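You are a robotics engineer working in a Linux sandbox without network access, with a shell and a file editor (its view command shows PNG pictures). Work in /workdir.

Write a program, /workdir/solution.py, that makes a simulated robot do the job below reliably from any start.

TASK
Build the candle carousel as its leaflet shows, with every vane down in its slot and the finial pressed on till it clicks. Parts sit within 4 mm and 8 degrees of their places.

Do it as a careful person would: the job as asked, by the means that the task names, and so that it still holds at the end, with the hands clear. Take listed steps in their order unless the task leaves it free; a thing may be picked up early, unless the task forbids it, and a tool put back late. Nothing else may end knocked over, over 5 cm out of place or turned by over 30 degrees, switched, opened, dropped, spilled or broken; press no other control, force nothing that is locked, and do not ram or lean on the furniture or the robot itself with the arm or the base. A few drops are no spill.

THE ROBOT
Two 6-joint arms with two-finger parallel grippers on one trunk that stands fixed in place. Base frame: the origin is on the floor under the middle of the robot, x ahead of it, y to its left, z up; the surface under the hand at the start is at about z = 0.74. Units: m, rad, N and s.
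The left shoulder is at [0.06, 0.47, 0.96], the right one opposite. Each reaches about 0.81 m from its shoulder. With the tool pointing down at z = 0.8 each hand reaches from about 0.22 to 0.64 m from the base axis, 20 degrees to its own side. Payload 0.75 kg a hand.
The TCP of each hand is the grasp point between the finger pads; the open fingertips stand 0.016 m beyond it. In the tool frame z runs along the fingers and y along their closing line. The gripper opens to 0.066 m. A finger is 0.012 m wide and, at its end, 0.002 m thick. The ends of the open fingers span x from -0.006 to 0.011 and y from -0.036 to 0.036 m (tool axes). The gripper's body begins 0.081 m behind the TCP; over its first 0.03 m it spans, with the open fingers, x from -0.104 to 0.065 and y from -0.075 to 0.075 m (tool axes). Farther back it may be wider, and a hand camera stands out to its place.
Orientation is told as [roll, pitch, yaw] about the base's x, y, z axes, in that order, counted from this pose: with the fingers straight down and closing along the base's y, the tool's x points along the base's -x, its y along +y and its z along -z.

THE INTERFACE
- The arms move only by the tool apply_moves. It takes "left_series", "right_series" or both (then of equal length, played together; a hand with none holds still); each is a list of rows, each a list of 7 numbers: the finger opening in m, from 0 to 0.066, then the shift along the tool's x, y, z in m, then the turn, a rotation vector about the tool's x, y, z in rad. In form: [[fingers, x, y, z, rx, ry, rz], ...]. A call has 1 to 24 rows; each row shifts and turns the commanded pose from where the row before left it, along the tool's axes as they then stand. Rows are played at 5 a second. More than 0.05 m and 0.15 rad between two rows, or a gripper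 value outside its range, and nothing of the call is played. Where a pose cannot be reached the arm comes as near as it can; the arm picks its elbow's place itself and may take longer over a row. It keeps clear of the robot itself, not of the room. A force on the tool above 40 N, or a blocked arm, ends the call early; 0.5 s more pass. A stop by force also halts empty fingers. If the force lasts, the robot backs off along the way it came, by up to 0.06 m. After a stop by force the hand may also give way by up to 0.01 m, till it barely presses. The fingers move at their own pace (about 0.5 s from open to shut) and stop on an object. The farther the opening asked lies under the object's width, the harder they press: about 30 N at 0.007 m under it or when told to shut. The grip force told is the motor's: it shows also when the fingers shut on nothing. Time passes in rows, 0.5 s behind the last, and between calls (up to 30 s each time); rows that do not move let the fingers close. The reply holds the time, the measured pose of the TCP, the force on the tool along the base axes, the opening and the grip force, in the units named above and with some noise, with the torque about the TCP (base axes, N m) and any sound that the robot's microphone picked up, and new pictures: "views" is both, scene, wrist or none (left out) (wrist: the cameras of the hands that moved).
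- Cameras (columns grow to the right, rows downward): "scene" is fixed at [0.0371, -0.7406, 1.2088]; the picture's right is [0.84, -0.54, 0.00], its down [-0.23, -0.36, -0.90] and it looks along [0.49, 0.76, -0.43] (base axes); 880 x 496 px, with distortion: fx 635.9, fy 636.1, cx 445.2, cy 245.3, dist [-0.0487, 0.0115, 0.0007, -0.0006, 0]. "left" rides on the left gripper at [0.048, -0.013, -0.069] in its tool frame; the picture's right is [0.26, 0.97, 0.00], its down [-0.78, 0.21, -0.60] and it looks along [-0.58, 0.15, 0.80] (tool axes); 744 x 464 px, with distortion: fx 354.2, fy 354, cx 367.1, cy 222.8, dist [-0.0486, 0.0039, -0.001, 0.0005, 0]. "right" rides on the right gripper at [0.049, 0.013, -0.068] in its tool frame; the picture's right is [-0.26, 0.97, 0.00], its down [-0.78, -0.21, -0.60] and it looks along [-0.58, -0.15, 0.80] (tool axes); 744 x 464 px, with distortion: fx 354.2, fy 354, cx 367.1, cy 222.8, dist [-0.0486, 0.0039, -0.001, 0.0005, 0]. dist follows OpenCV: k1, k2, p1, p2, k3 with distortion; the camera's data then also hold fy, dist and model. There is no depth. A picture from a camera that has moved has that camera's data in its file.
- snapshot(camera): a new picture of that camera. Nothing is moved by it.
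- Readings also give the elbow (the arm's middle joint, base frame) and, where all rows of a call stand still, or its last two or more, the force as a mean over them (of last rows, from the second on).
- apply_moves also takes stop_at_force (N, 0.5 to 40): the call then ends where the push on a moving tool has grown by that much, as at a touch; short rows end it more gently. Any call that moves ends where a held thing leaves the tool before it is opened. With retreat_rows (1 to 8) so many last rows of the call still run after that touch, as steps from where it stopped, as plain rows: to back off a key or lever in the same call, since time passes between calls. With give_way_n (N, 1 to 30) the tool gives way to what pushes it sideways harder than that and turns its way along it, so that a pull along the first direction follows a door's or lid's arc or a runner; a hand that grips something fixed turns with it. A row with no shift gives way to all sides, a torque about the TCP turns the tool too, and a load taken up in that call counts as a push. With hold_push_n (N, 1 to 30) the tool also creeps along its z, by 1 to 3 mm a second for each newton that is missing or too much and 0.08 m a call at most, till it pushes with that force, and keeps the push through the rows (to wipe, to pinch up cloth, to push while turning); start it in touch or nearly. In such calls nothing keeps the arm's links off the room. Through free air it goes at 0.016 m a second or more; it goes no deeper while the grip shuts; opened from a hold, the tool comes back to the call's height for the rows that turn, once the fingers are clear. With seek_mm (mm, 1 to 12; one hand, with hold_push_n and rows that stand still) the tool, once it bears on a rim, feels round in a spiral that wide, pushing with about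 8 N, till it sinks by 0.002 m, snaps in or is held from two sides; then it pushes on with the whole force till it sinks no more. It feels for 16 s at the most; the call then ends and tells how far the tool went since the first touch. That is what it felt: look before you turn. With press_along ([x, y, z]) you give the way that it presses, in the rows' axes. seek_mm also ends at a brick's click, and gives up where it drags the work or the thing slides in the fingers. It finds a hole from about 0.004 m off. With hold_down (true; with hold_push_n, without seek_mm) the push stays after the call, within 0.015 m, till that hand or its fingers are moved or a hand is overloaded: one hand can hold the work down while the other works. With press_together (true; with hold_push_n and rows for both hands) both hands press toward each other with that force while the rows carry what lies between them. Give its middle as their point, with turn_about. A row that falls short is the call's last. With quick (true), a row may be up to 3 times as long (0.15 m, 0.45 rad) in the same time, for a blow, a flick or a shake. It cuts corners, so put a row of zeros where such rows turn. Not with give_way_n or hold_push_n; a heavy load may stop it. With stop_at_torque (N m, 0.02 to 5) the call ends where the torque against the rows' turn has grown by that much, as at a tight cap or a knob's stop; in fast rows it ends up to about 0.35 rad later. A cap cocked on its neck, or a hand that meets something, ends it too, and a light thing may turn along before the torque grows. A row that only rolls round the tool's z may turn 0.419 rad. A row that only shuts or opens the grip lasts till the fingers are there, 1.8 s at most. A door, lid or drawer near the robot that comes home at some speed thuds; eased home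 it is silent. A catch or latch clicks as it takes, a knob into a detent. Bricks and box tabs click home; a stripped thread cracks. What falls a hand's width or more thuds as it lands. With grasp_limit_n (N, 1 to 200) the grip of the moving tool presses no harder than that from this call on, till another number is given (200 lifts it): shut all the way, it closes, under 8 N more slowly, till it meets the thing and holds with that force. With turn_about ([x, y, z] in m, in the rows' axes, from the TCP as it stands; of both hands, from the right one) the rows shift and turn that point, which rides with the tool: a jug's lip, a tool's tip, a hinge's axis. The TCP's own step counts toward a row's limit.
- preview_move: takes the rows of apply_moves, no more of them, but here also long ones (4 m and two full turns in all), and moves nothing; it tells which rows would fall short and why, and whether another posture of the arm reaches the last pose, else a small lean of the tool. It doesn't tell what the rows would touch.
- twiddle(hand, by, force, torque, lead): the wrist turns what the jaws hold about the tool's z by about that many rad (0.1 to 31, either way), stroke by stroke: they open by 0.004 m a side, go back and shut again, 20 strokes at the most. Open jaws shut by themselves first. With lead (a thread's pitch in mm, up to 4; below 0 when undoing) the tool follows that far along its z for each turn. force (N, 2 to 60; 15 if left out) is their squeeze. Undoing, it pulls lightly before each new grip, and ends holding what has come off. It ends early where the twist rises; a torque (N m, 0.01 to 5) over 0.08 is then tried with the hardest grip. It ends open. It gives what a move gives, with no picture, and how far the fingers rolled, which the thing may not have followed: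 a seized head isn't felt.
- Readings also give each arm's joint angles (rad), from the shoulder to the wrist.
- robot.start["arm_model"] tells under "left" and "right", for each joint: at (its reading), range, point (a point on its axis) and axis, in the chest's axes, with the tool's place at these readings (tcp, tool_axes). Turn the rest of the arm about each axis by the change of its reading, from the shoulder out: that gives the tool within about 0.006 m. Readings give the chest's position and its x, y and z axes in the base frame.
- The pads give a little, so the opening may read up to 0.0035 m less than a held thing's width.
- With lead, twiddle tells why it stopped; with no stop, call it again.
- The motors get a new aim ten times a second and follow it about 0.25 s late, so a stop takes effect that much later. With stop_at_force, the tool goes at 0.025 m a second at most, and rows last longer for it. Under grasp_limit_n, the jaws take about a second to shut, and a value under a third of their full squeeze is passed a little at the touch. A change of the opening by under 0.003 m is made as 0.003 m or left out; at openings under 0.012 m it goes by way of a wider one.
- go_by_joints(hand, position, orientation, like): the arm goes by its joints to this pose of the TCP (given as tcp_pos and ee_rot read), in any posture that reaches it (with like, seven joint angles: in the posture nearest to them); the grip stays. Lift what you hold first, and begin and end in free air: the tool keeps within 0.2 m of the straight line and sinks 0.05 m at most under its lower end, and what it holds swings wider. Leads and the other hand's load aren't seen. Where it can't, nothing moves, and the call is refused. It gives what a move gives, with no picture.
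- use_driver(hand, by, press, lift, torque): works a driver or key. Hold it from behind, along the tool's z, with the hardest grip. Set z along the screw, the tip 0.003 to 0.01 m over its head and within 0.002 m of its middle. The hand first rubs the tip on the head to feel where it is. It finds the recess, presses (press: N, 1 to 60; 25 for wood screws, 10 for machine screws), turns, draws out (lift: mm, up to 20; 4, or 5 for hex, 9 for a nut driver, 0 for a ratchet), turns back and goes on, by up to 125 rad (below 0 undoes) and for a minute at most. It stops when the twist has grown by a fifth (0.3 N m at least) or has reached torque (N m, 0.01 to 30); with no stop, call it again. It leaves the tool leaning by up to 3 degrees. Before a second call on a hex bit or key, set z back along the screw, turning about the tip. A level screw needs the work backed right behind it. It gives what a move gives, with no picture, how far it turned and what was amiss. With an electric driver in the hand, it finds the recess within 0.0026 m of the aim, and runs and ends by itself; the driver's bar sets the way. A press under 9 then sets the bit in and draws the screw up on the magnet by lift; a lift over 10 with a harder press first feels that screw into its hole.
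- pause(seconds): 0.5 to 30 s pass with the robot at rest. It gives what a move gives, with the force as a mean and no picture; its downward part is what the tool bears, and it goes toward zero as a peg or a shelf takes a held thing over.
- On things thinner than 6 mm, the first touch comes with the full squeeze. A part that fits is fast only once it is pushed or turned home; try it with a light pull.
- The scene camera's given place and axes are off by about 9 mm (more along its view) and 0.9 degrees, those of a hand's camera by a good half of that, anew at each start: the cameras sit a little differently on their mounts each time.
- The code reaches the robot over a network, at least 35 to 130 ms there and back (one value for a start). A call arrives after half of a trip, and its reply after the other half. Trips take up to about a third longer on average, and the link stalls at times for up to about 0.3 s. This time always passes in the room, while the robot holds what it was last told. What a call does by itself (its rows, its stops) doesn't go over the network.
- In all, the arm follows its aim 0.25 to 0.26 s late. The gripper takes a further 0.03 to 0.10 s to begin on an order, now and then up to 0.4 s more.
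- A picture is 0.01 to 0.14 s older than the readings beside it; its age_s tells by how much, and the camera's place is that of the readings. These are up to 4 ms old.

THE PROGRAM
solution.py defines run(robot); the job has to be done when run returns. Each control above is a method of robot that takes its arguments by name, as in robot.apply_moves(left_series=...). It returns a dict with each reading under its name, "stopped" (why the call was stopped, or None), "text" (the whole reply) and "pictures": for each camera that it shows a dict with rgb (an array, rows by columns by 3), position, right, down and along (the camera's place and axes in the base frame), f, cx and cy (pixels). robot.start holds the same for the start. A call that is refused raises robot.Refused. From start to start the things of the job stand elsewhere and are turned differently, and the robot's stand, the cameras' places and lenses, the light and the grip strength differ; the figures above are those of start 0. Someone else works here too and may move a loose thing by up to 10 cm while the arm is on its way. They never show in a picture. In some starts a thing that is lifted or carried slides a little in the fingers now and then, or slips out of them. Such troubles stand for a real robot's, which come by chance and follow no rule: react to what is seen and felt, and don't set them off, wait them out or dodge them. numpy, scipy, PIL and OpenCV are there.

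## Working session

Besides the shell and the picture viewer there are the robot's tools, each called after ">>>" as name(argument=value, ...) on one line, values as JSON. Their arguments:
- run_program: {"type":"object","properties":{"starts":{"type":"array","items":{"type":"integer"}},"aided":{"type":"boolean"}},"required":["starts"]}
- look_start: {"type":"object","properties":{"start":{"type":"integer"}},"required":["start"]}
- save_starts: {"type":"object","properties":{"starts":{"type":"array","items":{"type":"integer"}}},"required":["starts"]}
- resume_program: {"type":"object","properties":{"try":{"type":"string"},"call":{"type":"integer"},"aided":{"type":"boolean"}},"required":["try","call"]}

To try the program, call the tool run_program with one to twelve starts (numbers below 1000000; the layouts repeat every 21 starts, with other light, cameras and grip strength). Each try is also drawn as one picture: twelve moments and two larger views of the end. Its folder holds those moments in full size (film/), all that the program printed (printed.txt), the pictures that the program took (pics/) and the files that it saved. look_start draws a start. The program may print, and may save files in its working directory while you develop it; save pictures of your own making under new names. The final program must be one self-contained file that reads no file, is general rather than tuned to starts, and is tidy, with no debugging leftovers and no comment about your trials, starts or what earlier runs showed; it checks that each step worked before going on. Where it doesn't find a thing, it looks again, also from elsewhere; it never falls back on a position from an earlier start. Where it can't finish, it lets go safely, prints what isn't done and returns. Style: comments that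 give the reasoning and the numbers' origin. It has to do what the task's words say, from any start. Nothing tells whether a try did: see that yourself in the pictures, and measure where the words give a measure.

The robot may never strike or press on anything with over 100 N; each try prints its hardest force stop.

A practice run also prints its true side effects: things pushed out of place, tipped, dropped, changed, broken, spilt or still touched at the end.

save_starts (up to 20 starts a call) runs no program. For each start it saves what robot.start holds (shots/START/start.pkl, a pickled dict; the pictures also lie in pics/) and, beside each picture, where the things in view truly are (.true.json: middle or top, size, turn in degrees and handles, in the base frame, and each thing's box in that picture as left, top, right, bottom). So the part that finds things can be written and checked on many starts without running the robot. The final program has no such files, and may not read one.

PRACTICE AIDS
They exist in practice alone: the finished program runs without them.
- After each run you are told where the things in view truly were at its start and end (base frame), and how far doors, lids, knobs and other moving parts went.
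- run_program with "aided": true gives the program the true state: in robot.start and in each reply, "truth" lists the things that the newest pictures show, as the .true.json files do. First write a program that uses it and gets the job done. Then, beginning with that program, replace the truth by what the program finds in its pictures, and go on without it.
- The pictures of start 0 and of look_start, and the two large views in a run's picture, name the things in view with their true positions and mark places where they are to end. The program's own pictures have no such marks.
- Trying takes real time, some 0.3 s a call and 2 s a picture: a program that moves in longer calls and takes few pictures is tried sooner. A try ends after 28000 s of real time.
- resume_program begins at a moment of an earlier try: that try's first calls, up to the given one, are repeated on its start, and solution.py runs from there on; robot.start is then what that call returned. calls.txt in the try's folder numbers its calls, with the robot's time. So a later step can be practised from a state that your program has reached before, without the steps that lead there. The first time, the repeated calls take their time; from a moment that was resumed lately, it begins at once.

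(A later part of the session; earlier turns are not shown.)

```bash
cd /workdir && cat src/70_room.py src/75_grips.py src/80_plan.py
```

```text
# ---------------------------------------------------------------------------------------------
# Keeping clear of things
# ---------------------------------------------------------------------------------------------

NEVER = 1e3      # the cost of what cannot be done
ROOMY = .016     # clearances are not worked out beyond this
HOME = {hand: np.array([0, -.39, 1.75, 0, 1.3, 0]) for hand in HANDS}


class Solids:
    """The convex pieces of placed shapes, given as (shape, pose)."""

    def __init__(self, placed):
        self.placed = list(placed)
        self.planes = np.vstack([shape.planes @ inv(T) for shape, T in self.placed]).astype(np.float32)
        bounds = np.array([(P.min(0), P.max(0)) for shape, T in self.placed for P in (apply(T, h) for h in shape.hulls)])
        self.low, self.high = np.float32(bounds[:, 0]), np.float32(bounds[:, 1])

    def gap(self, shape, T, most=ROOMY):
        """How far a shape in each of the poses T stays from these solids."""
        if len(T) > 250:
            return np.concatenate([self.gap(shape, T[k:k + 250], most) for k in range(0, len(T), 250)])
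        points, centres, radii = shape.bunches
        gaps, centres, reach = np.full(len(T), most), np.float32(apply(T, centres)), np.float32(radii[:, None] + most)
        low, high = centres - reach, centres + reach
        # Boxes round all poses, then round each pose and each bunch, sort out what is far away.
        k = np.nonzero(((self.low < high.max((0, 1), initial=-9)) & (self.high > low.min((0, 1), initial=9))).all(1))[0]
        i, j = np.nonzero(((self.low[k] < high.max(1)[:, None]) & (self.high[k] > low.min(1)[:, None])).all(2))
        j, b = np.nonzero(((self.low[k := k[j], None] < high[i]) & (self.high[k, None] > low[i])).all(2))
        i, planes = i[j], self.planes[k[j]]
        near = ((planes[..., :3] @ centres[i, b, :, None])[..., 0] + planes[..., 3]).max(1) < reach[b, 0]
        i, b, planes = i[near], b[near], planes[near] @ np.float32(T[i[near]])
        np.minimum.at(gaps, i, (planes[..., :3] @ np.float32(points[b]).transpose(0, 2, 1) + planes[..., 3:]).max(1).min(1))
        return gaps

    def least_gap(self, parts):
        """The least gap of several shapes, given as (shape, poses, margin), for each set of poses."""
        gaps = np.full(len(parts[0][1]), ROOMY)
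        for shape, T, margin in parts:
            alive = gaps > -1 * MM
            gaps[alive] = np.minimum(gaps[alive], self.gap(shape, T[alive], ROOMY + margin) - margin)
        return gaps


def gripper_parts(T, opening):
    """The margins make up for the spacing of the feelers, and for what the model leaves out."""
    return [(finger, F, 0.) for finger, F in finger_poses(T, opening)] + [(PALM, T, 5 * MM)]


def arm_parts(hand, q, opening, load=None):
    frames = link_frames(hand, q)
    return (gripper_parts(frames[-1], opening) + [(link, frames[k], 12 * MM) for k, link in LINKS.items()]
            + ([(load.shape, frames[-1] @ load.T, 0.)] if load else []))


def awkwardness(arm, q):
    """The cost of postures. They keep some way from the joints' ends, from a stretched elbow and
    a straight wrist (where rows are ambiguous), and from folding the bracket onto the forearm."""
    read = q - arm.offsets
    spare = np.minimum(read - JOINT_LOW, JOINT_HIGH - read) - (.04, .02, .04, .08, .05, .08)
    fold = 2 - .35 * np.maximum(-np.cos(q[..., 5]), 0) - read[..., 4]
    slack = np.stack([spare.min(-1), read[..., 2] - .38, read[..., 4] - .16, fold], -1)
    cost = (np.maximum(1 - slack / (.12, .35, .3, .15), 0) ** 2).sum(-1) + .03 * (q[..., 3] ** 2 + q[..., 5] ** 2)
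    return np.where(slack.min(-1) > 0, cost, NEVER)


def tightness(gap, least=.8 * MM):
    """The cost of a small clearance."""
    return np.where(gap > least, 2.5 * np.maximum(1 - gap / (7 * MM), 0) ** 2, NEVER)


def travel(a, b):
    """About how far the hand goes between postures, from each joint's usual lever."""
    return norm((b - a) * (.5, .55, .45, .2, .22, .13))


def find_way(arm, start, goal, solids, opening, load):
    """Postures that lead clear of the solids, each with its clearance (a lazy roadmap)."""
    hand = arm.hand

    def gaps(q):
        return solids.least_gap(arm_parts(hand, q, opening, load))

    # Near a tight end the way may be as tight, but it has to open out from there.
    ends = np.array([start, goal])
    end_gaps = np.minimum(gaps(ends), ROOMY) - 1.5 * MM

    def wanted(q):
        return np.minimum((end_gaps + .12 * travel(q[:, None], ends)).min(1), .012)

    def leg(a, b):
        q = np.linspace(a, b, int(travel(a, b) / .008) + 2)[1:]
        gap = gaps(q)
        return (q, gap) if (gap >= wanted(q)).all() else None

    legs = {(0, 1): leg(start, goal)}
    if legs[0, 1]:
        return legs[0, 1]
    nodes = ends
    for count in (120, 300, 500):
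        along = np.clip(DICE.uniform(-.4, 1.4, (count, 1)), 0, 1)
        T = forward(hand, start + along * (goal - start) + DICE.normal(size=(count, 6)) * DICE.random((count, 1)) ** 2
                    * (.25, .1, .1, .6, .4, .6))
        back = DICE.random((count, 1)) * unit(SHOULDER[hand] - T[:, :3, 3]) * (.15, .15, 0)
        q = np.vstack([HOME[hand], inverse(hand, shift(back + .22 * DICE.random((count, 1)) ** 1.5 * EZ) @ T)])
        q = q[awkwardness(arm, q) < NEVER]
        nodes = np.vstack([nodes, q[gaps(q) >= wanted(q)]])
        lengths = travel(nodes[:, None], nodes) + .04
        for (a, b), found in legs.items():
            lengths[a, b] *= bool(found)
        for _ in range(count):
            before, chain = csgraph.dijkstra(lengths, indices=0, return_predecessors=True)[1], [1]
            while chain[0] > 0:
                chain.insert(0, before[chain[0]])
            if chain[0] < 0:
                break
            for a, b in zip(chain, chain[1:]):
                if (a, b) not in legs:
                    legs[a, b] = leg(nodes[a], nodes[b])
                if not legs[a, b]:
                    lengths[a, b] = 0
                    break
            else:
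                return [np.concatenate(column) for column in zip(*[legs[ab] for ab in zip(chain, chain[1:])])]
    raise Trouble('no clear way for the %s arm' % hand)


def paced(start, q, gaps):
    """One posture for each row: slow at the ends, at corners (which the lag cuts) and where it is tight."""
    q, gaps = np.vstack([start, q]), np.r_[gaps[0], gaps]
    steps = np.maximum(travel(q[:-1], q[1:]), 1e-9)
    way, s = np.diff(q, axis=0) / steps[:, None], np.r_[0, np.cumsum(steps)]
    bend = np.r_[2, travel(way[:-1], way[1:]), 2]
    speed = np.minimum(np.clip(2.6 * gaps, .006, .042), .004 + .006 / (bend + .1))
    speed[1:] = np.minimum(speed[1:], .13 / np.maximum(norm(way[:, 3:]) + abs(way[:, :3]).sum(1) / 2, 1e-6))
    speed = np.sqrt((speed ** 2 + 2 * .008 * abs(s[:, None] - s)).min(1))
    rows = np.r_[0, np.cumsum(2 * steps / (speed[:-1] + speed[1:]))]
    at = np.linspace(0, rows[-1], int(rows[-1]) + 2)[1:]
    return np.stack([np.interp(at, rows, column) for column in q.T], 1)
# ---------------------------------------------------------------------------------------------
# Ways to hold the parts
# ---------------------------------------------------------------------------------------------

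BACK_OFF = 25 * MM    # how far the open fingers come and go along their own length
PADS = np.array([3, 0, 10]) * MM   # where the pads meet a part, in the tool frame


class Grips:
    """Poses of the tool in a part's frame: `G` as it holds the part and `open_at` before the fingers
    shut. Each has the width between the pads, the opening with which they come, and a cost."""

    def __init__(self, G, open_at, width, opening, cost):
        self.G, self.open_at, self.width, self.opening, self.cost = G, open_at, width, opening, cost

    @classmethod
    def of(cls, G, width, cost=0.):
        G = np.reshape(G, (-1, 4, 4))
        width, cost = (np.broadcast_to(a, len(G)) for a in (width, cost))
        # Openings under 12 mm are not set directly; 4 mm a side are well beyond the arm's scatter.
        return cls(G, G, width, np.clip(width + 8 * MM, 13 * MM, OPEN), cost)

    @classmethod
    def joined(cls, sets):
        return cls(*map(np.concatenate, zip(*[vars(grips).values() for grips in sets])))

    def __len__(self):
        return len(self.G)

    def __getitem__(self, index):
        return Grips(*[a[np.atleast_1d(index)] for a in vars(self).values()])

    def turned(self, turns):
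        """Each grip after each of the turns of the part."""
        return Grips(*[(turns @ a[:, None]).reshape(-1, 4, 4) if a.ndim > 1 else a.repeat(len(turns))
                       for a in vars(self).values()])

    def priced(self, cost):
        return Grips(self.G, self.open_at, self.width, self.opening, np.minimum(cost, NEVER))

    def best(self, count):
        """The cheapest ones, but not many that are alike."""
        chosen, costs, marks = [], self.cost.copy(), self.G[:, :3].reshape(-1, 12) * np.tile((1, 0, 1, 30), 3)
        while len(chosen) < count and costs.min(initial=NEVER) < NEVER:
            chosen.append(costs.argmin())
            costs = np.maximum(costs, self.cost + 3 * np.maximum(1 - norm(marks - marks[chosen[-1]]) / .7, 0))
            costs[chosen] = NEVER
        return self[np.array(chosen, int)]

    def room(self, shape):
        """How near the part comes to the open fingers on their way in."""
        part = Solids([(shape, np.eye(4))])
        return np.min([part.least_gap(gripper_parts(self.open_at @ shift(-back * BACK_OFF * EZ), self.opening))
                       for back in (0, .5, 1)], 0)

    def skewed(self, shape, count):
        """Grips that come up to 35 degrees askew; a light part swings into line as the pads shut."""
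        grips = self[DICE.integers(len(self), size=count)]
        skews = unit(DICE.normal(size=(count, 3)) * (1, 0, 1)) * DICE.uniform(8, 35, (count, 1)) * DEG
        grips.open_at = grips.G @ shift(PADS) @ pose(rotation(skews), np.zeros(3)) @ shift(-PADS)
        grips.opening = np.minimum(grips.opening + .03 * norm(skews), OPEN)
        grips.cost = grips.cost + .5 + 8 * norm(skews) ** 2
        return grips[grips.room(shape) > 2 * MM]


def pinches(point, width, cost, T=np.eye(4), sides=(0,), depths=(9,), step=7.5):
    """Grips that close on a point (mm) along the y axis of T, coming from all round that axis;
    `depths` are the point's z in the tool frame, where the fingers end at 16."""
    roll, side, depth = grid(np.arange(0, 360, step) * DEG, np.array(sides) * DEG, depths)
    G = shift(np.array(point) * MM) @ T @ turn(1, roll) @ turn(2, side) @ shift(-np.outer(depth, MM * EZ) - PADS * EX)
    return Grips.of(G, width * MM, cost + .15 * (depth - 9))


def grips_on(shape, *spots):
    """Those of the pinches in which nothing but the pads comes near the part."""
    grips = Grips.joined(spots)
    touch = Solids([(shape, np.eye(4))]).least_gap(gripper_parts(grips.G, grips.width))
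    return grips[(grips.room(shape) > .9 * MM) & (touch > -.4 * MM)]


BOTH = (0, 180)
ON_BLADE = pose(BLADE @ turn(0, 90 * DEG), np.zeros(3))
GRIPS = {
    'platter': grips_on(PLATTER, *[pinches((0, 0, z), 6, cost, turn(2, a * DEG), step=15)
                                   for z, cost in ((100, 0), (70, .2), (140, .6)) for a in range(0, 120, 15)]),
    'tree': grips_on(TREE, pinches((0, 0, 16.5), 26, 0, depths=(9, 12)), pinches((0, 0, 4.5), 16.8, 1, depths=(11.5,)),
                     pinches((0, 0, 28.5), 20.8, 2.5, depths=(11,)), pinches((0, 0, 40.5), 14.8, 3, depths=(11,))),
    'post': grips_on(POST, pinches((0, 0, 88), 15, .1), pinches((0, 0, 60), 15, 0), pinches((0, 0, 10), 24, 1)),
    'beam': grips_on(BEAM, *[pinches((0, y, 5), 22, y / 40, turn(2, 90 * DEG), BOTH, (11, 13)) for y in (0, 25, 50)]),
    'taper': grips_on(TAPER, *[pinches((0, 0, z), 12.8, cost, depths=(9, 12)) for z, cost in ((54, 0), (32, .1), (10, 1))]),
    'hub': grips_on(HUB, pinches((0, 0, 12), 54, 0, turn(2, 90 * DEG), BOTH)),
    'vane': grips_on(VANE, pinches((4.6, 0, 10.5), 6.2, 0, sides=BOTH, depths=(9, 12)),
                     pinches((0, 0, -6.5), 4.1, 1.5, sides=BOTH, depths=(11,), step=15),
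                     pinches((8.5, 0, 8.85), 17.7, 1.5, turn(0, 90 * DEG), BOTH, (13,), 15),
                     *[pinches((x, 0, 11.9), 2.2, x / 60, ON_BLADE, BOTH, (11,)) for x in (32, 50, 68)]),
    'finial': grips_on(FINIAL, pinches((0, 0, 30), 18.2, 0, depths=(10, 12.5)), pinches((0, 0, 5), 14.2, .5, depths=(12,))),
}
# ---------------------------------------------------------------------------------------------
# Planning: which hand takes a part how, and whether it has to change hands on its way
# ---------------------------------------------------------------------------------------------

LIFT = 30 * MM     # a part is lifted straight up by this much
HOVER = 12 * MM    # and brought to this height above what it goes onto
HANDOVER = 3.      # the cost of changing hands


def holding(solids, arm, kind, grips, poses, rise):
    """The grips, priced with the least cost of holding a part in one of the poses (coming or
    going with open fingers, and rising or sinking with the part); and the tool's poses then."""
    T = (np.reshape(poses, (-1, 1, 4, 4)) @ kind.turns).reshape(-1, 4, 4) @ grips.open_at[:, None]
    steps = [(0, 0), (0, 1), (1, 0), (.5, 0), (0, .5)]

    def posture(T, back, up):
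        return inverse(arm.hand, shift(up * rise * EZ) @ T @ shift(-back * BACK_OFF * EZ))

    # The postures are judged first; a wrist that lies this low would put the palm into the table.
    costs = np.where(T[..., 2, 3] - .1 * T[..., 2, 2] > TABLE + .04, 0, NEVER)
    for back, up in steps[:3]:
        alive = costs < NEVER
        q = posture(T[alive], back, up)
        if back == up:
            there = np.zeros(costs.shape + (6,))
            there[alive] = q
        costs[alive] = np.maximum(costs[alive], awkwardness(arm, q) + NEVER * (abs(q - there[alive]).max(1) > .7))
    # Then the clearances, for each grip only as long as it may still gain by another pose.
    order, totals = np.argsort(costs, 1), np.full(costs.shape, NEVER)
    for some in np.split(order, (2, 6, 16), axis=1):
        i, j = np.nonzero(np.take_along_axis(costs, some, 1) < totals.min(1, keepdims=True) - .3)
        j, gaps = some[i, j], np.full(len(i), ROOMY)
        for back, up in steps:
            opening = (grips.width if up else grips.opening)[i]
            gaps = np.minimum(gaps, solids.least_gap(arm_parts(arm.hand, posture(T[i, j], back, up), opening)))
            i, j, gaps = (a[tightness(gaps) < NEVER] for a in (i, j, gaps))
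        totals[i, j] = costs[i, j] + tightness(gaps)
    return grips.priced(grips.cost + totals.min(1)), T[np.arange(len(T)), totals.argmin(1)]


def pair_costs(held, grips):
    """The cost of coming into each of the grips while the other hand has the part in `held`."""
    D = inv(held.G[0]) @ grips.G
    # The hands need room for their bodies; so they have to come from different sides.
    apart = np.arccos(np.clip(D[:, 2, 2], -1, 1))
    alive, gaps = np.nonzero(apart > 55 * DEG)[0], np.full(len(grips), ROOMY)
    giver = Solids((shape, T) for opening, back in ((held.width, 0), (held.opening, 0), (held.opening, BACK_OFF))
                   for shape, T, _ in gripper_parts(shift(-back * EZ), opening[0]))
    for back in (0, BACK_OFF):
        parts = gripper_parts(D[alive] @ shift(-back * EZ), grips.opening[alive])
        gaps[alive] = np.minimum(gaps[alive], giver.least_gap(parts[::-1]))
        alive = alive[gaps[alive] > 2 * MM]
    costs = np.full(len(grips), NEVER)
    costs[alive] = tightness(gaps[alive] - 1.2 * MM) + grips.cost[alive] + held.cost[0] + HANDOVER
    return costs


class Route:
    """Plans the way of one part to one of the seats, past solids among which it isn't counted."""

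    def __init__(self, arms, kind, solids, seats, depth):
        self.arms, self.kind, self.solids, self.seats, self.rise = arms, kind, solids, seats, depth + HOVER
        self.turns = kind.turns[::1 if kind.fold else 3]
        self.grips, self.known_ends, self.known_stands = GRIPS[kind.name], {}, {}

    def picks(self, hand, part, skewed):
        grips = self.grips
        if skewed:
            grips = Grips.joined([grips, grips.skewed(part.shape, 3000 if self.kind.fold else 600)])
        return holding(self.solids, self.arms[hand], self.kind, grips, part.T, LIFT)[0].best(100)

    def mounting(self, hand, grips):
        grips = Grips.of(grips.G, grips.width, grips.cost)
        return holding(self.solids, self.arms[hand], self.kind, grips, self.seats, self.rise)

    def ends(self, hand):
        """The best grips in which a hand can mount the part."""
        if hand not in self.known_ends:
            self.known_ends[hand] = self.mounting(hand, self.grips)[0].best(24)
        return self.known_ends[hand]

    def stands(self, hand):
        """Random tool poses in which a hand can hold out a part to the other one, with their costs."""
        if hand not in self.known_stands:
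            side, n = np.sign(SHOULDER[hand][1]), 9000
            T = shift(DICE.uniform((.3, -.2, .84), (.52, .2, 1.12), (n, 3))) @ tool_turn(
                side * DICE.uniform(-2.4, .3, n), np.arccos(DICE.uniform(-.6, 1, n)), DICE.uniform(-np.pi, np.pi, n))
            q, away = inverse(hand, T), inverse(hand, T @ shift(-BACK_OFF * EZ))
            # What slips from a low hold does not bounce far.
            costs = awkwardness(self.arms[hand], np.array([q, away])).max(0) + 4 * (T[:, 2, 3] - .84)
            good = np.nonzero(costs < 2.5)[0]
            self.known_stands[hand] = T[good], costs[good]
        return self.known_stands[hand]

    def meeting(self, hand, held, taken):
        """The cost and the giver's tool pose for passing the part from one grip into another."""
        T, costs = self.stands(hand)
        U = T @ inv(held.G[0]) @ taken.G[0]
        q, p = inverse(hand, T), [inverse(OTHER[hand], U @ shift(-back * EZ)) for back in (0, BACK_OFF)]
        costs = costs + awkwardness(self.arms[OTHER[hand]], np.array(p)).max(0) + NEVER * (abs(p[0] - p[1]).max(1) > .5)
        order = np.argsort(costs)[:40]
        order = order[costs[order] < NEVER]
        load = Body(self.kind.shape, inv(held.G[0]))
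        order = order[self.solids.least_gap(arm_parts(hand, q[order], held.opening[0], load)) >= ROOMY]
        order = order[self.solids.least_gap(arm_parts(OTHER[hand], p[0][order], taken.opening[0])) >= ROOMY]
        for k in order[:4]:
            giver, taker = arm_parts(hand, q[k], 0.), arm_parts(OTHER[hand], np.array(p)[:, k], 0.)
            if min(Solids(part[:2] for part in giver[3:]).least_gap(taker).min(),
                   Solids(part[:2] for part in giver).least_gap(taker[3:]).min()) >= ROOMY:
                return costs[k], T[k]
        return NEVER, None

    def by_one_handover(self, hand, held):
        """Chains of grips with their costs, leaving out that of the meetings."""
        ends = self.ends(OTHER[hand]).turned(self.turns)
        costs = np.array([pair_costs(held[a], ends) for a in range(len(held))])
        for a, b in zip(*np.unravel_index(np.argsort(costs, None), costs.shape)):
            yield costs[a, b], (held[a], ends[b])

    def by_two_handovers(self, hand, held):
        turns, ends = self.turns, self.ends(hand).best(8)
        relay = self.grips.best(150 if self.kind.fold else 50).turned(turns)
        if len(ends):
            first, second = (np.array([pair_costs(grips[k], relay) for k in range(len(grips))]) for grips in (held, ends))
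            first, second = (costs.reshape(len(costs), -1, len(turns)).swapaxes(0, 1) for costs in (first, second))
            total = first.min((1, 2)) + second.min((1, 2))
            for c in np.argsort(total):
                (a, s), (b, t) = (np.unravel_index(costs[c].argmin(), costs.shape[1:]) for costs in (first, second))
                last = ends[b].turned(turns[None, s] @ inv(turns[t]))
                yield total[c], (held[a], relay[c * len(turns) + s], last)

    def plan(self, sources):
        """The cheapest way on from the grips that each hand has or can get.

        Gives the cost, the hand, its chain of grips and the giver's tool pose at the first handover."""
        best = NEVER, None, (), None
        for hand, held in sources.items():
            direct = held.priced(self.mounting(hand, held)[0].cost).best(1)
            if len(direct) and direct.cost[0] < best[0]:
                best = direct.cost[0], hand, (direct,), None
        for count, chains, most in ((1, self.by_one_handover, 16), (2, self.by_two_handovers, 8)):
            for hand, held in sources.items():
                if len(held) and held.cost.min() + count * (HANDOVER + 1) < best[0]:
                    for cost, chain in itertools.islice(chains(hand, held.best(most)), 60):
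                        if cost + count >= best[0]:
                            break
                        meetings = []
                        for giver, a, b in zip((hand, OTHER[hand]), chain, chain[1:]):
                            if cost < best[0]:
                                meetings.append(self.meeting(giver, a, b))
                                cost += meetings[-1][0]
                        if cost < best[0]:
                            best = cost, hand, chain, meetings[0][1]
        return best
```

```bash
cd /workdir && cat src/85_watch.py src/35_parts.py src/56_kinds.py dev/harness.py solution.py
```

```text
# ---------------------------------------------------------------------------------------------
# Keeping track of the room
# ---------------------------------------------------------------------------------------------

# Postures of the left arm that show the table from many sides with every joint at varied angles,
# which the calibration needs; the hand stays 0.2 m above the table. The right arm mirrors them.
SURVEY = np.array([
    [-.92, -.09, 1.85, .46, 1.55, 1.01], [.3, .07, 1.84, -.74, 1.56, .5], [-.29, .08, 1.67, .13, 1.08, 2.19],
    [-.41, .46, 1.01, -.18, 1.57, 2.26], [-.8, .47, 1.21, .7, 1.21, 2.07], [-.78, .31, 1.3, -.08, 1.36, 2.62],
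    [.09, .09, 1.82, -.76, 1.06, -1.62], [-.81, -.49, 2.4, .64, .59, -2.2], [-.9, .09, 1.66, .05, .87, -1.07]])
# In these orders the arms are never in each other's way.
SURVEYS = {'left': SURVEY, 'right': SURVEY[[0, 8, 4, 7, 6, 2, 5, 3, 1]] * (-1, 1, 1, -1, 1, -1)}


def upright(T):
    return pose(swing(T[:3, 2], EZ) @ T[:3, :3], T[:3, 3])


def lay_to_rest(body):
    """Put right what pictures leave open: no part stands on its tip, and what nearly stands, stands."""
    name, up = body.kind.name, body.T[2, 2]
    if name == 'beam' and abs(body.T[2, 0]) > .8:
        return
    if up < -.8 and name == 'beam':
        body.T = body.T @ turned(5, 1, 180)[0]
    elif up < -.9 and not body.kind.fold:
        body.T = body.T @ body.kind.likes[1]
    if body.T[2, 2] > np.cos(9 * DEG) and name != 'vane':
        middle = shift(body.shape.middle)
        body.T = upright(body.T @ middle) @ inv(middle)


class Watch:
    """The rig, and what it knows of the things around it."""

    def __init__(self, robot):
        self.rig, self.things, self.around, self.doubtful = Rig(robot), [], [], []
        self.arms, self.mounted = self.rig.arms, {}

    def load(self, hand):
        return next((body for body in self.things if body.hand == hand), None)

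    def all_of(self, name):
        return [body for body in self.things if body.kind.name == name]

    def loose(self, name):
        return [body for body in self.all_of(name) if body not in self.mounted]

    def solids(self, without=None, arms=(), wary=True):
        """Everything that stands in the room, and the given arms with what they hold."""
        placed = [(body.shape, body.pose(self.rig.stances)) for body in self.things + self.around + wary * self.doubtful
                  if body is not without and body.hand in (None, *arms)]
        for hand in arms:
            placed += [part[:2] for part in arm_parts(hand, self.rig.joints(hand), self.arms[hand].stance.opening)]
        return Solids(placed)

    def go(self, hand, goal):
        """Take an arm to a posture, round whatever is in its way."""
        start, arm = self.rig.joints(hand), self.arms[hand]
        if travel(start, goal) > 3 * MM:
            self.rig.fix_aim(hand)
            way = find_way(arm, start, goal, self.solids(arms=[OTHER[hand]]), arm.stance.opening, self.load(hand))
            self.rig.follow({hand: paced(start, *way)})

    def go_home(self, hand):
        if travel(self.rig.joints(hand), HOME[hand]) > .03:
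            self.go(hand, HOME[hand])

    def vantage(self, hand, P, distance, seen_from=(), coming=()):
        """A posture from which a hand's camera sees most of the points P, from a new side; it
        leaves room for the shapes that are `coming`. None if there is no such posture."""
        arm, n, point = self.arms[hand], 6000, P.mean(0)
        azimuth, rise = DICE.uniform(-np.pi, np.pi, n), DICE.uniform(15, 80, n) * DEG
        far = distance * DICE.uniform(.9, 1.9, n)
        # The points are put a little above the picture's middle, clear of the camera's own fingers.
        eyes = (shift(point) @ turn(2, azimuth) @ turn(1, rise + np.pi / 2) @ shift(-np.outer(far, EZ))
                @ turn(2, DICE.uniform(-np.pi, np.pi, n)) @ turn(0, -.15))
        q = inverse(hand, eyes @ inv(self.rig.calibration.eyes[hand]))
        costs = awkwardness(arm, q) + 2 * far / distance + .7 * travel(q, self.rig.joints(hand))
        for eye in seen_from:
            apart = angle_between(eyes[:, :3, 3] - point, eye - point)
            costs += 4 * (1 - np.sin(apart)) ** 2 / len(seen_from) ** .5
        solids = Solids(self.solids(arms=[OTHER[hand]]).placed + list(coming))
        order = np.argsort(costs)[:min(250, (costs < NEVER).sum())]
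        order = order[solids.least_gap(arm_parts(hand, q[order], arm.stance.opening)) >= ROOMY][:30]
        screens = [(shape, T, 0.) for shape, T in solids.placed[:len(solids.placed) - len(coming)]]
        for k in order:
            costs[k] += 6 * (1 - unhidden(P, eyes[k, :3, 3], screens).mean())
        return q[order[costs[order].argmin()]] if len(order) else None

    def survey(self):
        """Look round with both arms, calibrate them and find the kit."""
        rig = self.rig
        views = [rig.view(hand, rig.robot.start['pictures'][hand]) for hand in HANDS]
        for k in range(len(SURVEY) + 1):
            ends = {hand: (rig.joints(hand), np.vstack([SURVEYS[hand], HOME[hand]])[k]) for hand in HANDS}
            count = int(max(max(travel(a, b) / .033, abs(b - a).sum() / .12) for a, b in ends.values())) + 4
            along = .5 - .5 * np.cos(np.linspace(0, np.pi, count + 1)[1:, None])
            rig.follow({hand: a + (b - a) * along for hand, (a, b) in ends.items()})
            views += rig.look(*HANDS * (k < len(SURVEY)))
        rig.calibration.adjust(views, feature_tracks(views))
        rig.note(rig.reply)
        self.detect(views, Volume(views, (.17, -.54, TABLE - .009), (.82, .56, .9)))
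        if not self.all_of('base'):
            raise Trouble('the base is not to be seen')
        self.base = self.all_of('base')[0]
        self.base.T = pose(turn(2, wrap(heading(self.base.T[:3, 0]), np.pi)), self.base.T[:3, 3])
        self.mounted[self.base] = None
        self.around, self.doubtful = surroundings(views, rig.calibration.cloud, self.base)

    def detect(self, views, volume):
        """Add what is still missing of the kit, as far as the volume shows it."""
        for body in self.things:
            if body.hand is None:
                volume.explain(body)
        for name, kind in KINDS.items():
            standing = [body for body in self.things if body.hand is None]
            tapers = np.array([body.T[:3, 3] for body in self.loose('taper')])
            if name == 'taper rack' and len(tapers) == 4 and self.all_of('base') and not self.all_of(name):
                # It is much hidden, but lies along the tapers that stand in it.
                along = np.linalg.svd(tapers - tapers.mean(0))[2][0]
                T = pose(turn(2, heading(along) + np.pi / 2), np.r_[tapers.mean(0)[:2], self.all_of('base')[0].T[2, 3]])
                found = [refine(views, kind, [T], standing, 2 * MM)]
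                volume.explain(found[0])
            else:
                found = find(volume, views, kind, kind.count - len(self.all_of(name)), standing)
            for body in found:
                lay_to_rest(body)
            self.things += found

    def measure(self, views, spreads, hand, fixed=(), reach=8):
        """Fit bodies for the use of one arm as it stands; what is mounted on them moves along."""
        before = {body: body.T for body in spreads}
        poses, _ = fit(views, spreads, self.things, reach, self.arms[hand].stance, fixed)
        for body, T in before.items():
            self.move_riders(body, body.T @ inv(T), spreads)
        return poses

    def move_riders(self, body, move, but=()):
        for rider, support in self.mounted.items():
            if support is body and rider not in but:
                rider.T = move @ rider.T
                self.move_riders(rider, move, but)
# ---------------------------------------------------------------------------------------------
# The kit and the gripper, in millimetres as measured in calibrated pictures. A part's z axis
# points up when it is mounted, and its origin is the middle of the face that it rests on then.
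# ---------------------------------------------------------------------------------------------

def peg(radius, foot, top, at=(0, 0, 0), colour=CREAM):
    return Turned(colour, [(0, foot), (radius, foot), (radius, top - 2.1), (radius - 1.35, top), (0, top)], at, 1.2)


def slot_rim(T):
    return apply(T, np.array([[-4.9, -2.3, 0], [4.9, -2.3, 0], [4.9, 2.3, 0], [-4.9, 2.3, 0]]))


POST_PLACES = circle(82, 16, n=2, start=90 * DEG)
CUP_PLACES = circle(84, 18, n=4, start=45 * DEG)
TREE_PLACES = circle(36, 5, n=3)
SLOT_PLACES = turn(2, np.arange(6) * 60 * DEG) @ shift([17, 0, 22])

BASE = Shape(
    Turned(WALNUT, [(0, 0), (105.9, 0), (105.9, 12), (101.9, 16), (0, 16)], step=2),
    Turned(BRASS, [(0, 16), (8, 16), (8, 19), (0, 19)]), peg(2.8, 19, 42, colour=STEEL),
    *[peg(4.05, 16, 32, (x, y, 0)) for x, y, _ in POST_PLACES],
    *[Turned(BRASS, [(0, 16), (15, 16), (15, 18), (9.6, 18), (9.6, 30), (6.7, 30), (6.7, 18)], (x, y, 0))
      for x, y, _ in CUP_PLACES])
PLATTER = Shape(
    Turned(WHITE, [(3, 5), (3, 0), (54, 0), (54, 5), (0, 5)]),
    Turned(ORANGE, [(0, 5), (9, 5), (9, 33.3), (4, 39.4), (0, 39.4)]),
    Turned(STEEL, [(0, 39.4), (3, 39.4), (3, 162), (1, 165), (0, 165)]),
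    *[peg(2.95, 5, 15.2, (x, y, 0)) for x, y, _ in TREE_PLACES])
TREE = Shape(
    Turned(ORANGE, [(3.2, 8), (3.2, 0), (8.4, 0), (8.4, 12), (0, 12)]),
    Turned(GREEN, [(0, 12), (13, 12), (13, 20.8), (7.5, 27.9), (10.4, 27.9), (5, 39.9), (7.4, 39.9), (.6, 56), (0, 56)]))
POST = Shape(Turned(ORANGE, [
    (4.3, 10), (4.3, 0), (12, 0), (12, 17), (7, 23.7), (9.4, 33.3), (7.5, 49.6), (7.5, 99.8), (9.5, 110), (7, 117),
    (10, 121), (10, 125), (3.9, 125), (3.9, 137.1), (1.9, 140), (0, 140)]))
BEAM = Shape(
    Solid(WALNUT, box((-11, 11), (-95, 95), (0, 10))),
    *[Hole(WALNUT, circle(4.6, 10, (0, y))) for y in (-82, 0, 82)],
    *[Hole(WALNUT, circle(4.6, 0, (0, y))[::-1], -EZ) for y in (-82, 0, 82)])
TAPER = Shape(Turned(RED, [(0, 0), (6.4, 0), (6.4, 64), (2, 72), (0, 72)]))
HUB = Shape(
    Solid(RED, np.vstack([circle(31.2, z, n=6, start=30 * DEG) for z in (0, 22)])), peg(3, 22, 30),
    *[Hole(RED, slot_rim(T)) for T in SLOT_PLACES])
BLADE = shift([0, 0, 11.9]) @ turn(0, 28 * DEG)
BLADE_OUTLINE = np.array([(11.2, 4.9), (71, 18.2), (75.6, 16.8), (85, 5.8), (86.7, 2)])
VANE = Shape(
    Solid(CREAM, box((-4.5, 13.7), (-3.1, 3.1), (0, 17.7))),
    Solid(CREAM, np.vstack([box((-4.65, 4.65), (-2.05, 2.05), (0, -11.5)), box((-3.5, 3.5), (-1, 1), (-13.1,))])),
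    Solid(CREAM, apply(BLADE, np.vstack([box((x,), (-w, w), (-1.1, 1.1)) for x, w in BLADE_OUTLINE]))))
FINIAL = Shape(Turned(BRASS, [
    (3.3, 8), (3.3, 0), (7.1, 0), (7.1, 9), (5.2, 20), (9.1, 25.5), (9.1, 34.4), (3.3, 39.4), (.4, 48.2), (0, 48.2)],
    step=1.2))
VANE_RACK = Shape(Solid(ORANGE, box((-12, 12), (-90, 90), (0, 16)), 2))
TAPER_RACK = Shape(Solid(ORANGE, box((-15, 15), (-95, 95), (0, 14)), 2))

# One finger when shut. Its inner face leans away from the tip by 0.1 mm for each mm.
FINGER_TIP = box((-2, 8), (0, 1.5), (16,))
FINGER_MIDDLE = box((-19, 16.9), (4.7, 22.1), (-30,))
FINGER_ROOT = np.vstack([box((-28, 30), (6, 29), (-52,)), box((-23, 23), (5, 30), (-74,))])
FINGERS = [Shape(Solid(BLACK, np.vstack([FINGER_TIP, FINGER_MIDDLE]) * [1, side, 1]),
                 Solid(BLACK, np.vstack([FINGER_MIDDLE, FINGER_ROOT]) * [1, side, 1], 3)) for side in (1, -1)]
# Rail, motor, bracket, its case, wrist; the hand camera comes last, as it doesn't hide its own view.
PALM_BOXES = [((-39, 26), (-77, 77), (-100, -72)), ((-42, 20), (-46, 46), (-138, -100)),
              ((-70, -42), (-24, 24), (-138, -114)), ((-118, -70), (-26, 26), (-139, -92)),
              ((-27, 27), (-27, 27), (-228, -138)), ((26, 66), (-30, 30), (-94, -64))]
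PALM = Shape(*[Solid(BLACK, box(*b), 4) for b in PALM_BOXES], feelers=512)
# Upper arm and forearm, in the frames after the second and third joint.
LINKS = {1: Shape(Solid(BLACK, box((-25, 80), (-45, 45), (170, 325)), 8), feelers=128),
         2: Shape(Solid(BLACK, box((-25, 25), (-35, 35), (-25, 290)), 8), feelers=128)}


def finger_poses(T, opening):
    return [(finger, T @ shift(np.multiply.outer(opening, side / 2 * EY))) for finger, side in zip(FINGERS, (1, -1))]
def turned(height, axis, *degrees, x=0.):
    """Turns about an axis through a point at that height (mm) in a part."""
    centre = shift([x * MM, 0, height * MM])
    return list(centre @ turn(axis, np.array(degrees) * DEG) @ inv(centre))


KINDS = {kind.name: kind for kind in (
    Kind('base', BASE, 1, 2, turned(0, 2, 90), fixed=True),
    Kind('post', POST, 2, 0, turned(70, 0, 180)),
    Kind('taper', TAPER, 4, 0, turned(36, 0, 180)),
    Kind('taper rack', TAPER_RACK, 1, 2, fixed=True),
    Kind('vane rack', VANE_RACK, 2, 2, fixed=True),
    Kind('platter', PLATTER, 1, 3, turned(0, 2, 30, 60, 90)),
    Kind('hub', HUB, 1, 6, turned(11, 2, 30) + turned(11, 0, 180)),
    Kind('beam', BEAM, 1, 2, turned(5, 1, 90)),
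    Kind('tree', TREE, 3, 0, turned(28, 0, 180)),
    Kind('finial', FINIAL, 1, 0, turned(22, 0, 180)),
    Kind('vane', VANE, 6, 1, turned(11.9, 0, -56, 60, 124, 180) + turned(5, 2, 180, x=41) + turned(11.9, 1, 180, x=41)))}
"""Development wrapper: logs, checkpoints, stored views."""
import os;os.environ['OMP_NUM_THREADS']=os.environ['OPENBLAS_NUM_THREADS']='1'
import sys,time,pickle,traceback,glob,io
sys.path.insert(0,'/workdir/dev')
import sol
from sol import *
np.set_printoptions(precision=1,suppress=True,linewidth=220)
KNOWN={('kind',n):k for n,k in KINDS.items()};KNOWN.update({('shape',n):k.shape for n,k in KINDS.items()})
IDS={id(v):k for k,v in KNOWN.items()}
class Rec:
    def __init__(s,robot,n=0): s._r=robot;s.start=robot.start;s.Refused=robot.Refused;s.n=n;s.t=robot.start.get('t',0);s.truth=None
    def __getattr__(s,k):
        def f(**kw):
            s.n+=1;r=getattr(s._r,k)(**kw);s.t=r.get('t',s.t)
            if r.get('truth'): s.truth=r['truth']
            t=r.get('text','');x=[l for l in t.splitlines() if any(w in l.lower() for w in('sound','heard','click','thud','short','left the tool'))]
            if r.get('stopped') or x: log('   !',k,r.get('stopped'),x)
            return r
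        return f
class P(pickle.Pickler):
    def persistent_id(s,o): return ('robot',) if isinstance(o,Rec) else IDS.get(id(o))
def dump(o,f):
    with open(f,'wb') as h: P(h).dump(o)
def undump(f,robot=None):
    class U(pickle.Unpickler):
        def persistent_load(s,k): return robot if k==('robot',) else KNOWN[k]
    return U(open(f,'rb')).load()
def _gs(s):
    d={k:v for k,v in s.__dict__.items() if k!='smooth'};d['rgb']=cv2.imencode('.png',d['rgb'])[1];return d
def _ss(s,d):
    s.__dict__.update(d)
    if s.rgb.ndim<3: s.rgb=cv2.imdecode(s.rgb,1)
View.__getstate__=_gs;View.__setstate__=_ss
R=None;LOG=None
def log(*a,show=False):
    global LOG
    if LOG is None: LOG=open('log.txt','w')
    print('%4d %4.0f'%(R.n,R.t) if R else '',*a,file=LOG,flush=True)
    if show: print('%d %.0f'%(R.n,R.t),*a,flush=True)
def mm(x): return np.r_[x[:3]*1e3,x[3:]/DEG]
def wrapm(cls,name):
    def deco(f):
        orig=getattr(cls,name);setattr(cls,name,lambda self,*a,**k:f(orig,self,*a,**k))
    return deco
STATE={'m':0}
@wrapm(Watch,'measure')
def _(orig,s,views,spreads,hand,*a,**k):
    b0={b:b.T for b in spreads};STATE['m']+=1;nm='m_%04d.pkl'%R.n
    P_=orig(s,views,spreads,hand,*a,**k)
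    o=' '.join('%s %.2f/%d %s'%(b.kind.name,b.match,b.points,mm(between(T,b.T))) for b,T in b0.items())
    if len(b0)>1:
        X=[b.pose(s.rig.stances) for b in b0];o=o[:0]+' '.join('%s %.2f/%d d%.1f'%(b.kind.name,b.match,b.points,norm(between(T,b.T)[:3])*1e3) for b,T in b0.items())+' rel %s'%mm(between(X[1],X[0]))
    st=[mm(between(x.T,T))[:3] for x,T in P_.items() if isinstance(x,Stance) and x is not s.arms[hand].stance]
    log('   fit',hand[0],len(views),o,*st)
    dump((views,list(spreads),s.things,{x:T for x,T in P_.items() if isinstance(x,Stance)},b0,spreads),nm);return P_
@wrapm(Rig,'settle')
def _(orig,s,hand,goal,point,*a,**k):
    n=R.n;r=orig(s,hand,goal,point,*a,**k);log('   settle',hand[0],R.n-n,'%.2f'%(r*1e3),(apply(s.tool(hand),point)-apply(goal,point))*1e3);return r
@wrapm(Rig,'sink')
def _(orig,s,hand,point,depth,**k):
    p=apply(s.tool(hand),point);orig(s,hand,point,depth,**k);log('   sink %.1f'%(depth*1e3),(apply(s.tool(hand),point)-p)*1e3,'F',np.array(s.reply[hand+'_ft_force']))
@wrapm(Rig,'straight')
def _(orig,s,hand,goal,*a,**k):
    orig(s,hand,goal,*a,**k);log('   straight',hand[0],(s.tool(hand)-goal)[:3,3]*1e3,'F',np.array(s.reply[hand+'_ft_force']),'o %.1f'%(s.reply[hand+'_opening']*1e3))
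@wrapm(Rig,'fingers')
def _(orig,s,hand,o,**k):
    r=orig(s,hand,o,**k);log('   fingers',hand[0],'%.1f->%.1f'%(o*1e3,r*1e3),s.reply[hand+'_grasp_force']);return r
@wrapm(Job,'pick')
def _(orig,s,part,hand,grip,T):
    log(' pick',part.kind.name,hand,part.T[:3,3]*1e3,'up',part.T[2,:3],'w %.1f cost %.1f tilt %.0f skew %.0f'%(grip.width[0]*1e3,grip.cost[0],np.arccos(-T[2,2])/DEG,norm(between(grip.G[0],grip.open_at[0])[3:])/DEG),'at',apply(grip.G[0],PADS)*1e3);return orig(s,part,hand,grip,T)
@wrapm(Job,'hand_over')
def _(orig,s,part,T,held,taken):
    log(' handover',part.hand,T[:3,3]*1e3,'w %.1f'%(taken.width[0]*1e3),'at',apply(taken.G[0],PADS)*1e3);return orig(s,part,T,held,taken)
@wrapm(Job,'mount')
def _(orig,s,step,seats,part,T):
    log(' mount',part.kind.name,part.hand,seats[0,:3,3]*1e3,'tilt %.0f'%(np.arccos(-T[2,2])/DEG));r=orig(s,step,seats,part,T);log(' mounted',part.kind.name,mm(r),'%.2f'%part.match,show=True);return r
@wrapm(Job,'bring')
def _(orig,s,*a):
    checkpoint(s);return orig(s,*a)
@wrapm(Watch,'detect')
def _(orig,s,views,vol):
    dump((views,s.things),'d_%04d.pkl'%R.n);n=len(s.things);orig(s,views,vol);log(' detect',' '.join('%s %.2f'%(b.kind.name[:4],b.match) for b in s.things[n:]))
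MOVES=[]
@wrapm(Rig,'follow')
def _(orig,s,paths,**k):
    pre={h:(s.arms[h].stance.q.copy(),s.arms[h].aim.copy(),{w:v.copy() for w,v in s.arms[h].learnt.items()},s.arms[h].aims(p-s.arms[h].offsets)) for h,p in paths.items()}
    orig(s,paths,**k)
    for h,p in paths.items():
        a=s.arms[h];q0,a0,L,(aims,way)=pre[h]
        MOVES.append(dict(n=R.n,h=h,q0=q0,a0=a0,L=L,aims=np.array(aims),way=way,path=p-a.offsets,q=a.stance.q,aim=a.aim,learn=k.get('learn',True),grip=a.grip))
    pickle.dump(MOVES,open('moves.pkl','wb'))
def checkpoint(job):
    rp=job.rig.reply;job.rig.reply={k:v for k,v in rp.items() if k!='pictures' and k not in HANDS and k!='scene'};dump(job,'ck_%04d.pkl'%R.n);job.rig.reply=rp;log('checkpoint')
def start(robot):
    """-> job, resumed"""
    global R
    if robot.start.get('t',0)>1:
        run,n=open('/workdir/resume.txt').read().split();R=Rec(robot,int(n));job=undump('/workdir/runs/%s/ck_%04d.pkl'%(run,int(n)),R)
        log('resume; tcp diff',[(np.array(robot.start[h+'_tcp_pos'])-job.rig.reply[h+'_tcp_pos'])*1e3 for h in HANDS] if 'left_tcp_pos' in robot.start else '-');return job,True
    R=Rec(robot);return Job(R),False
def guarded(f):
    t=time.process_time()
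    try: f()
    except Exception as e: log(traceback.format_exc(limit=-4));log('FAILED',repr(e),show=True)
    log('cpu %.0f'%(time.process_time()-t),show=True)
import sys;sys.path.insert(0,'/workdir/dev')
from harness import *
def run(robot):
    job,resumed=start(robot)
    def f():
        if not resumed: job.survey()
        job.build()
    guarded(f)
```

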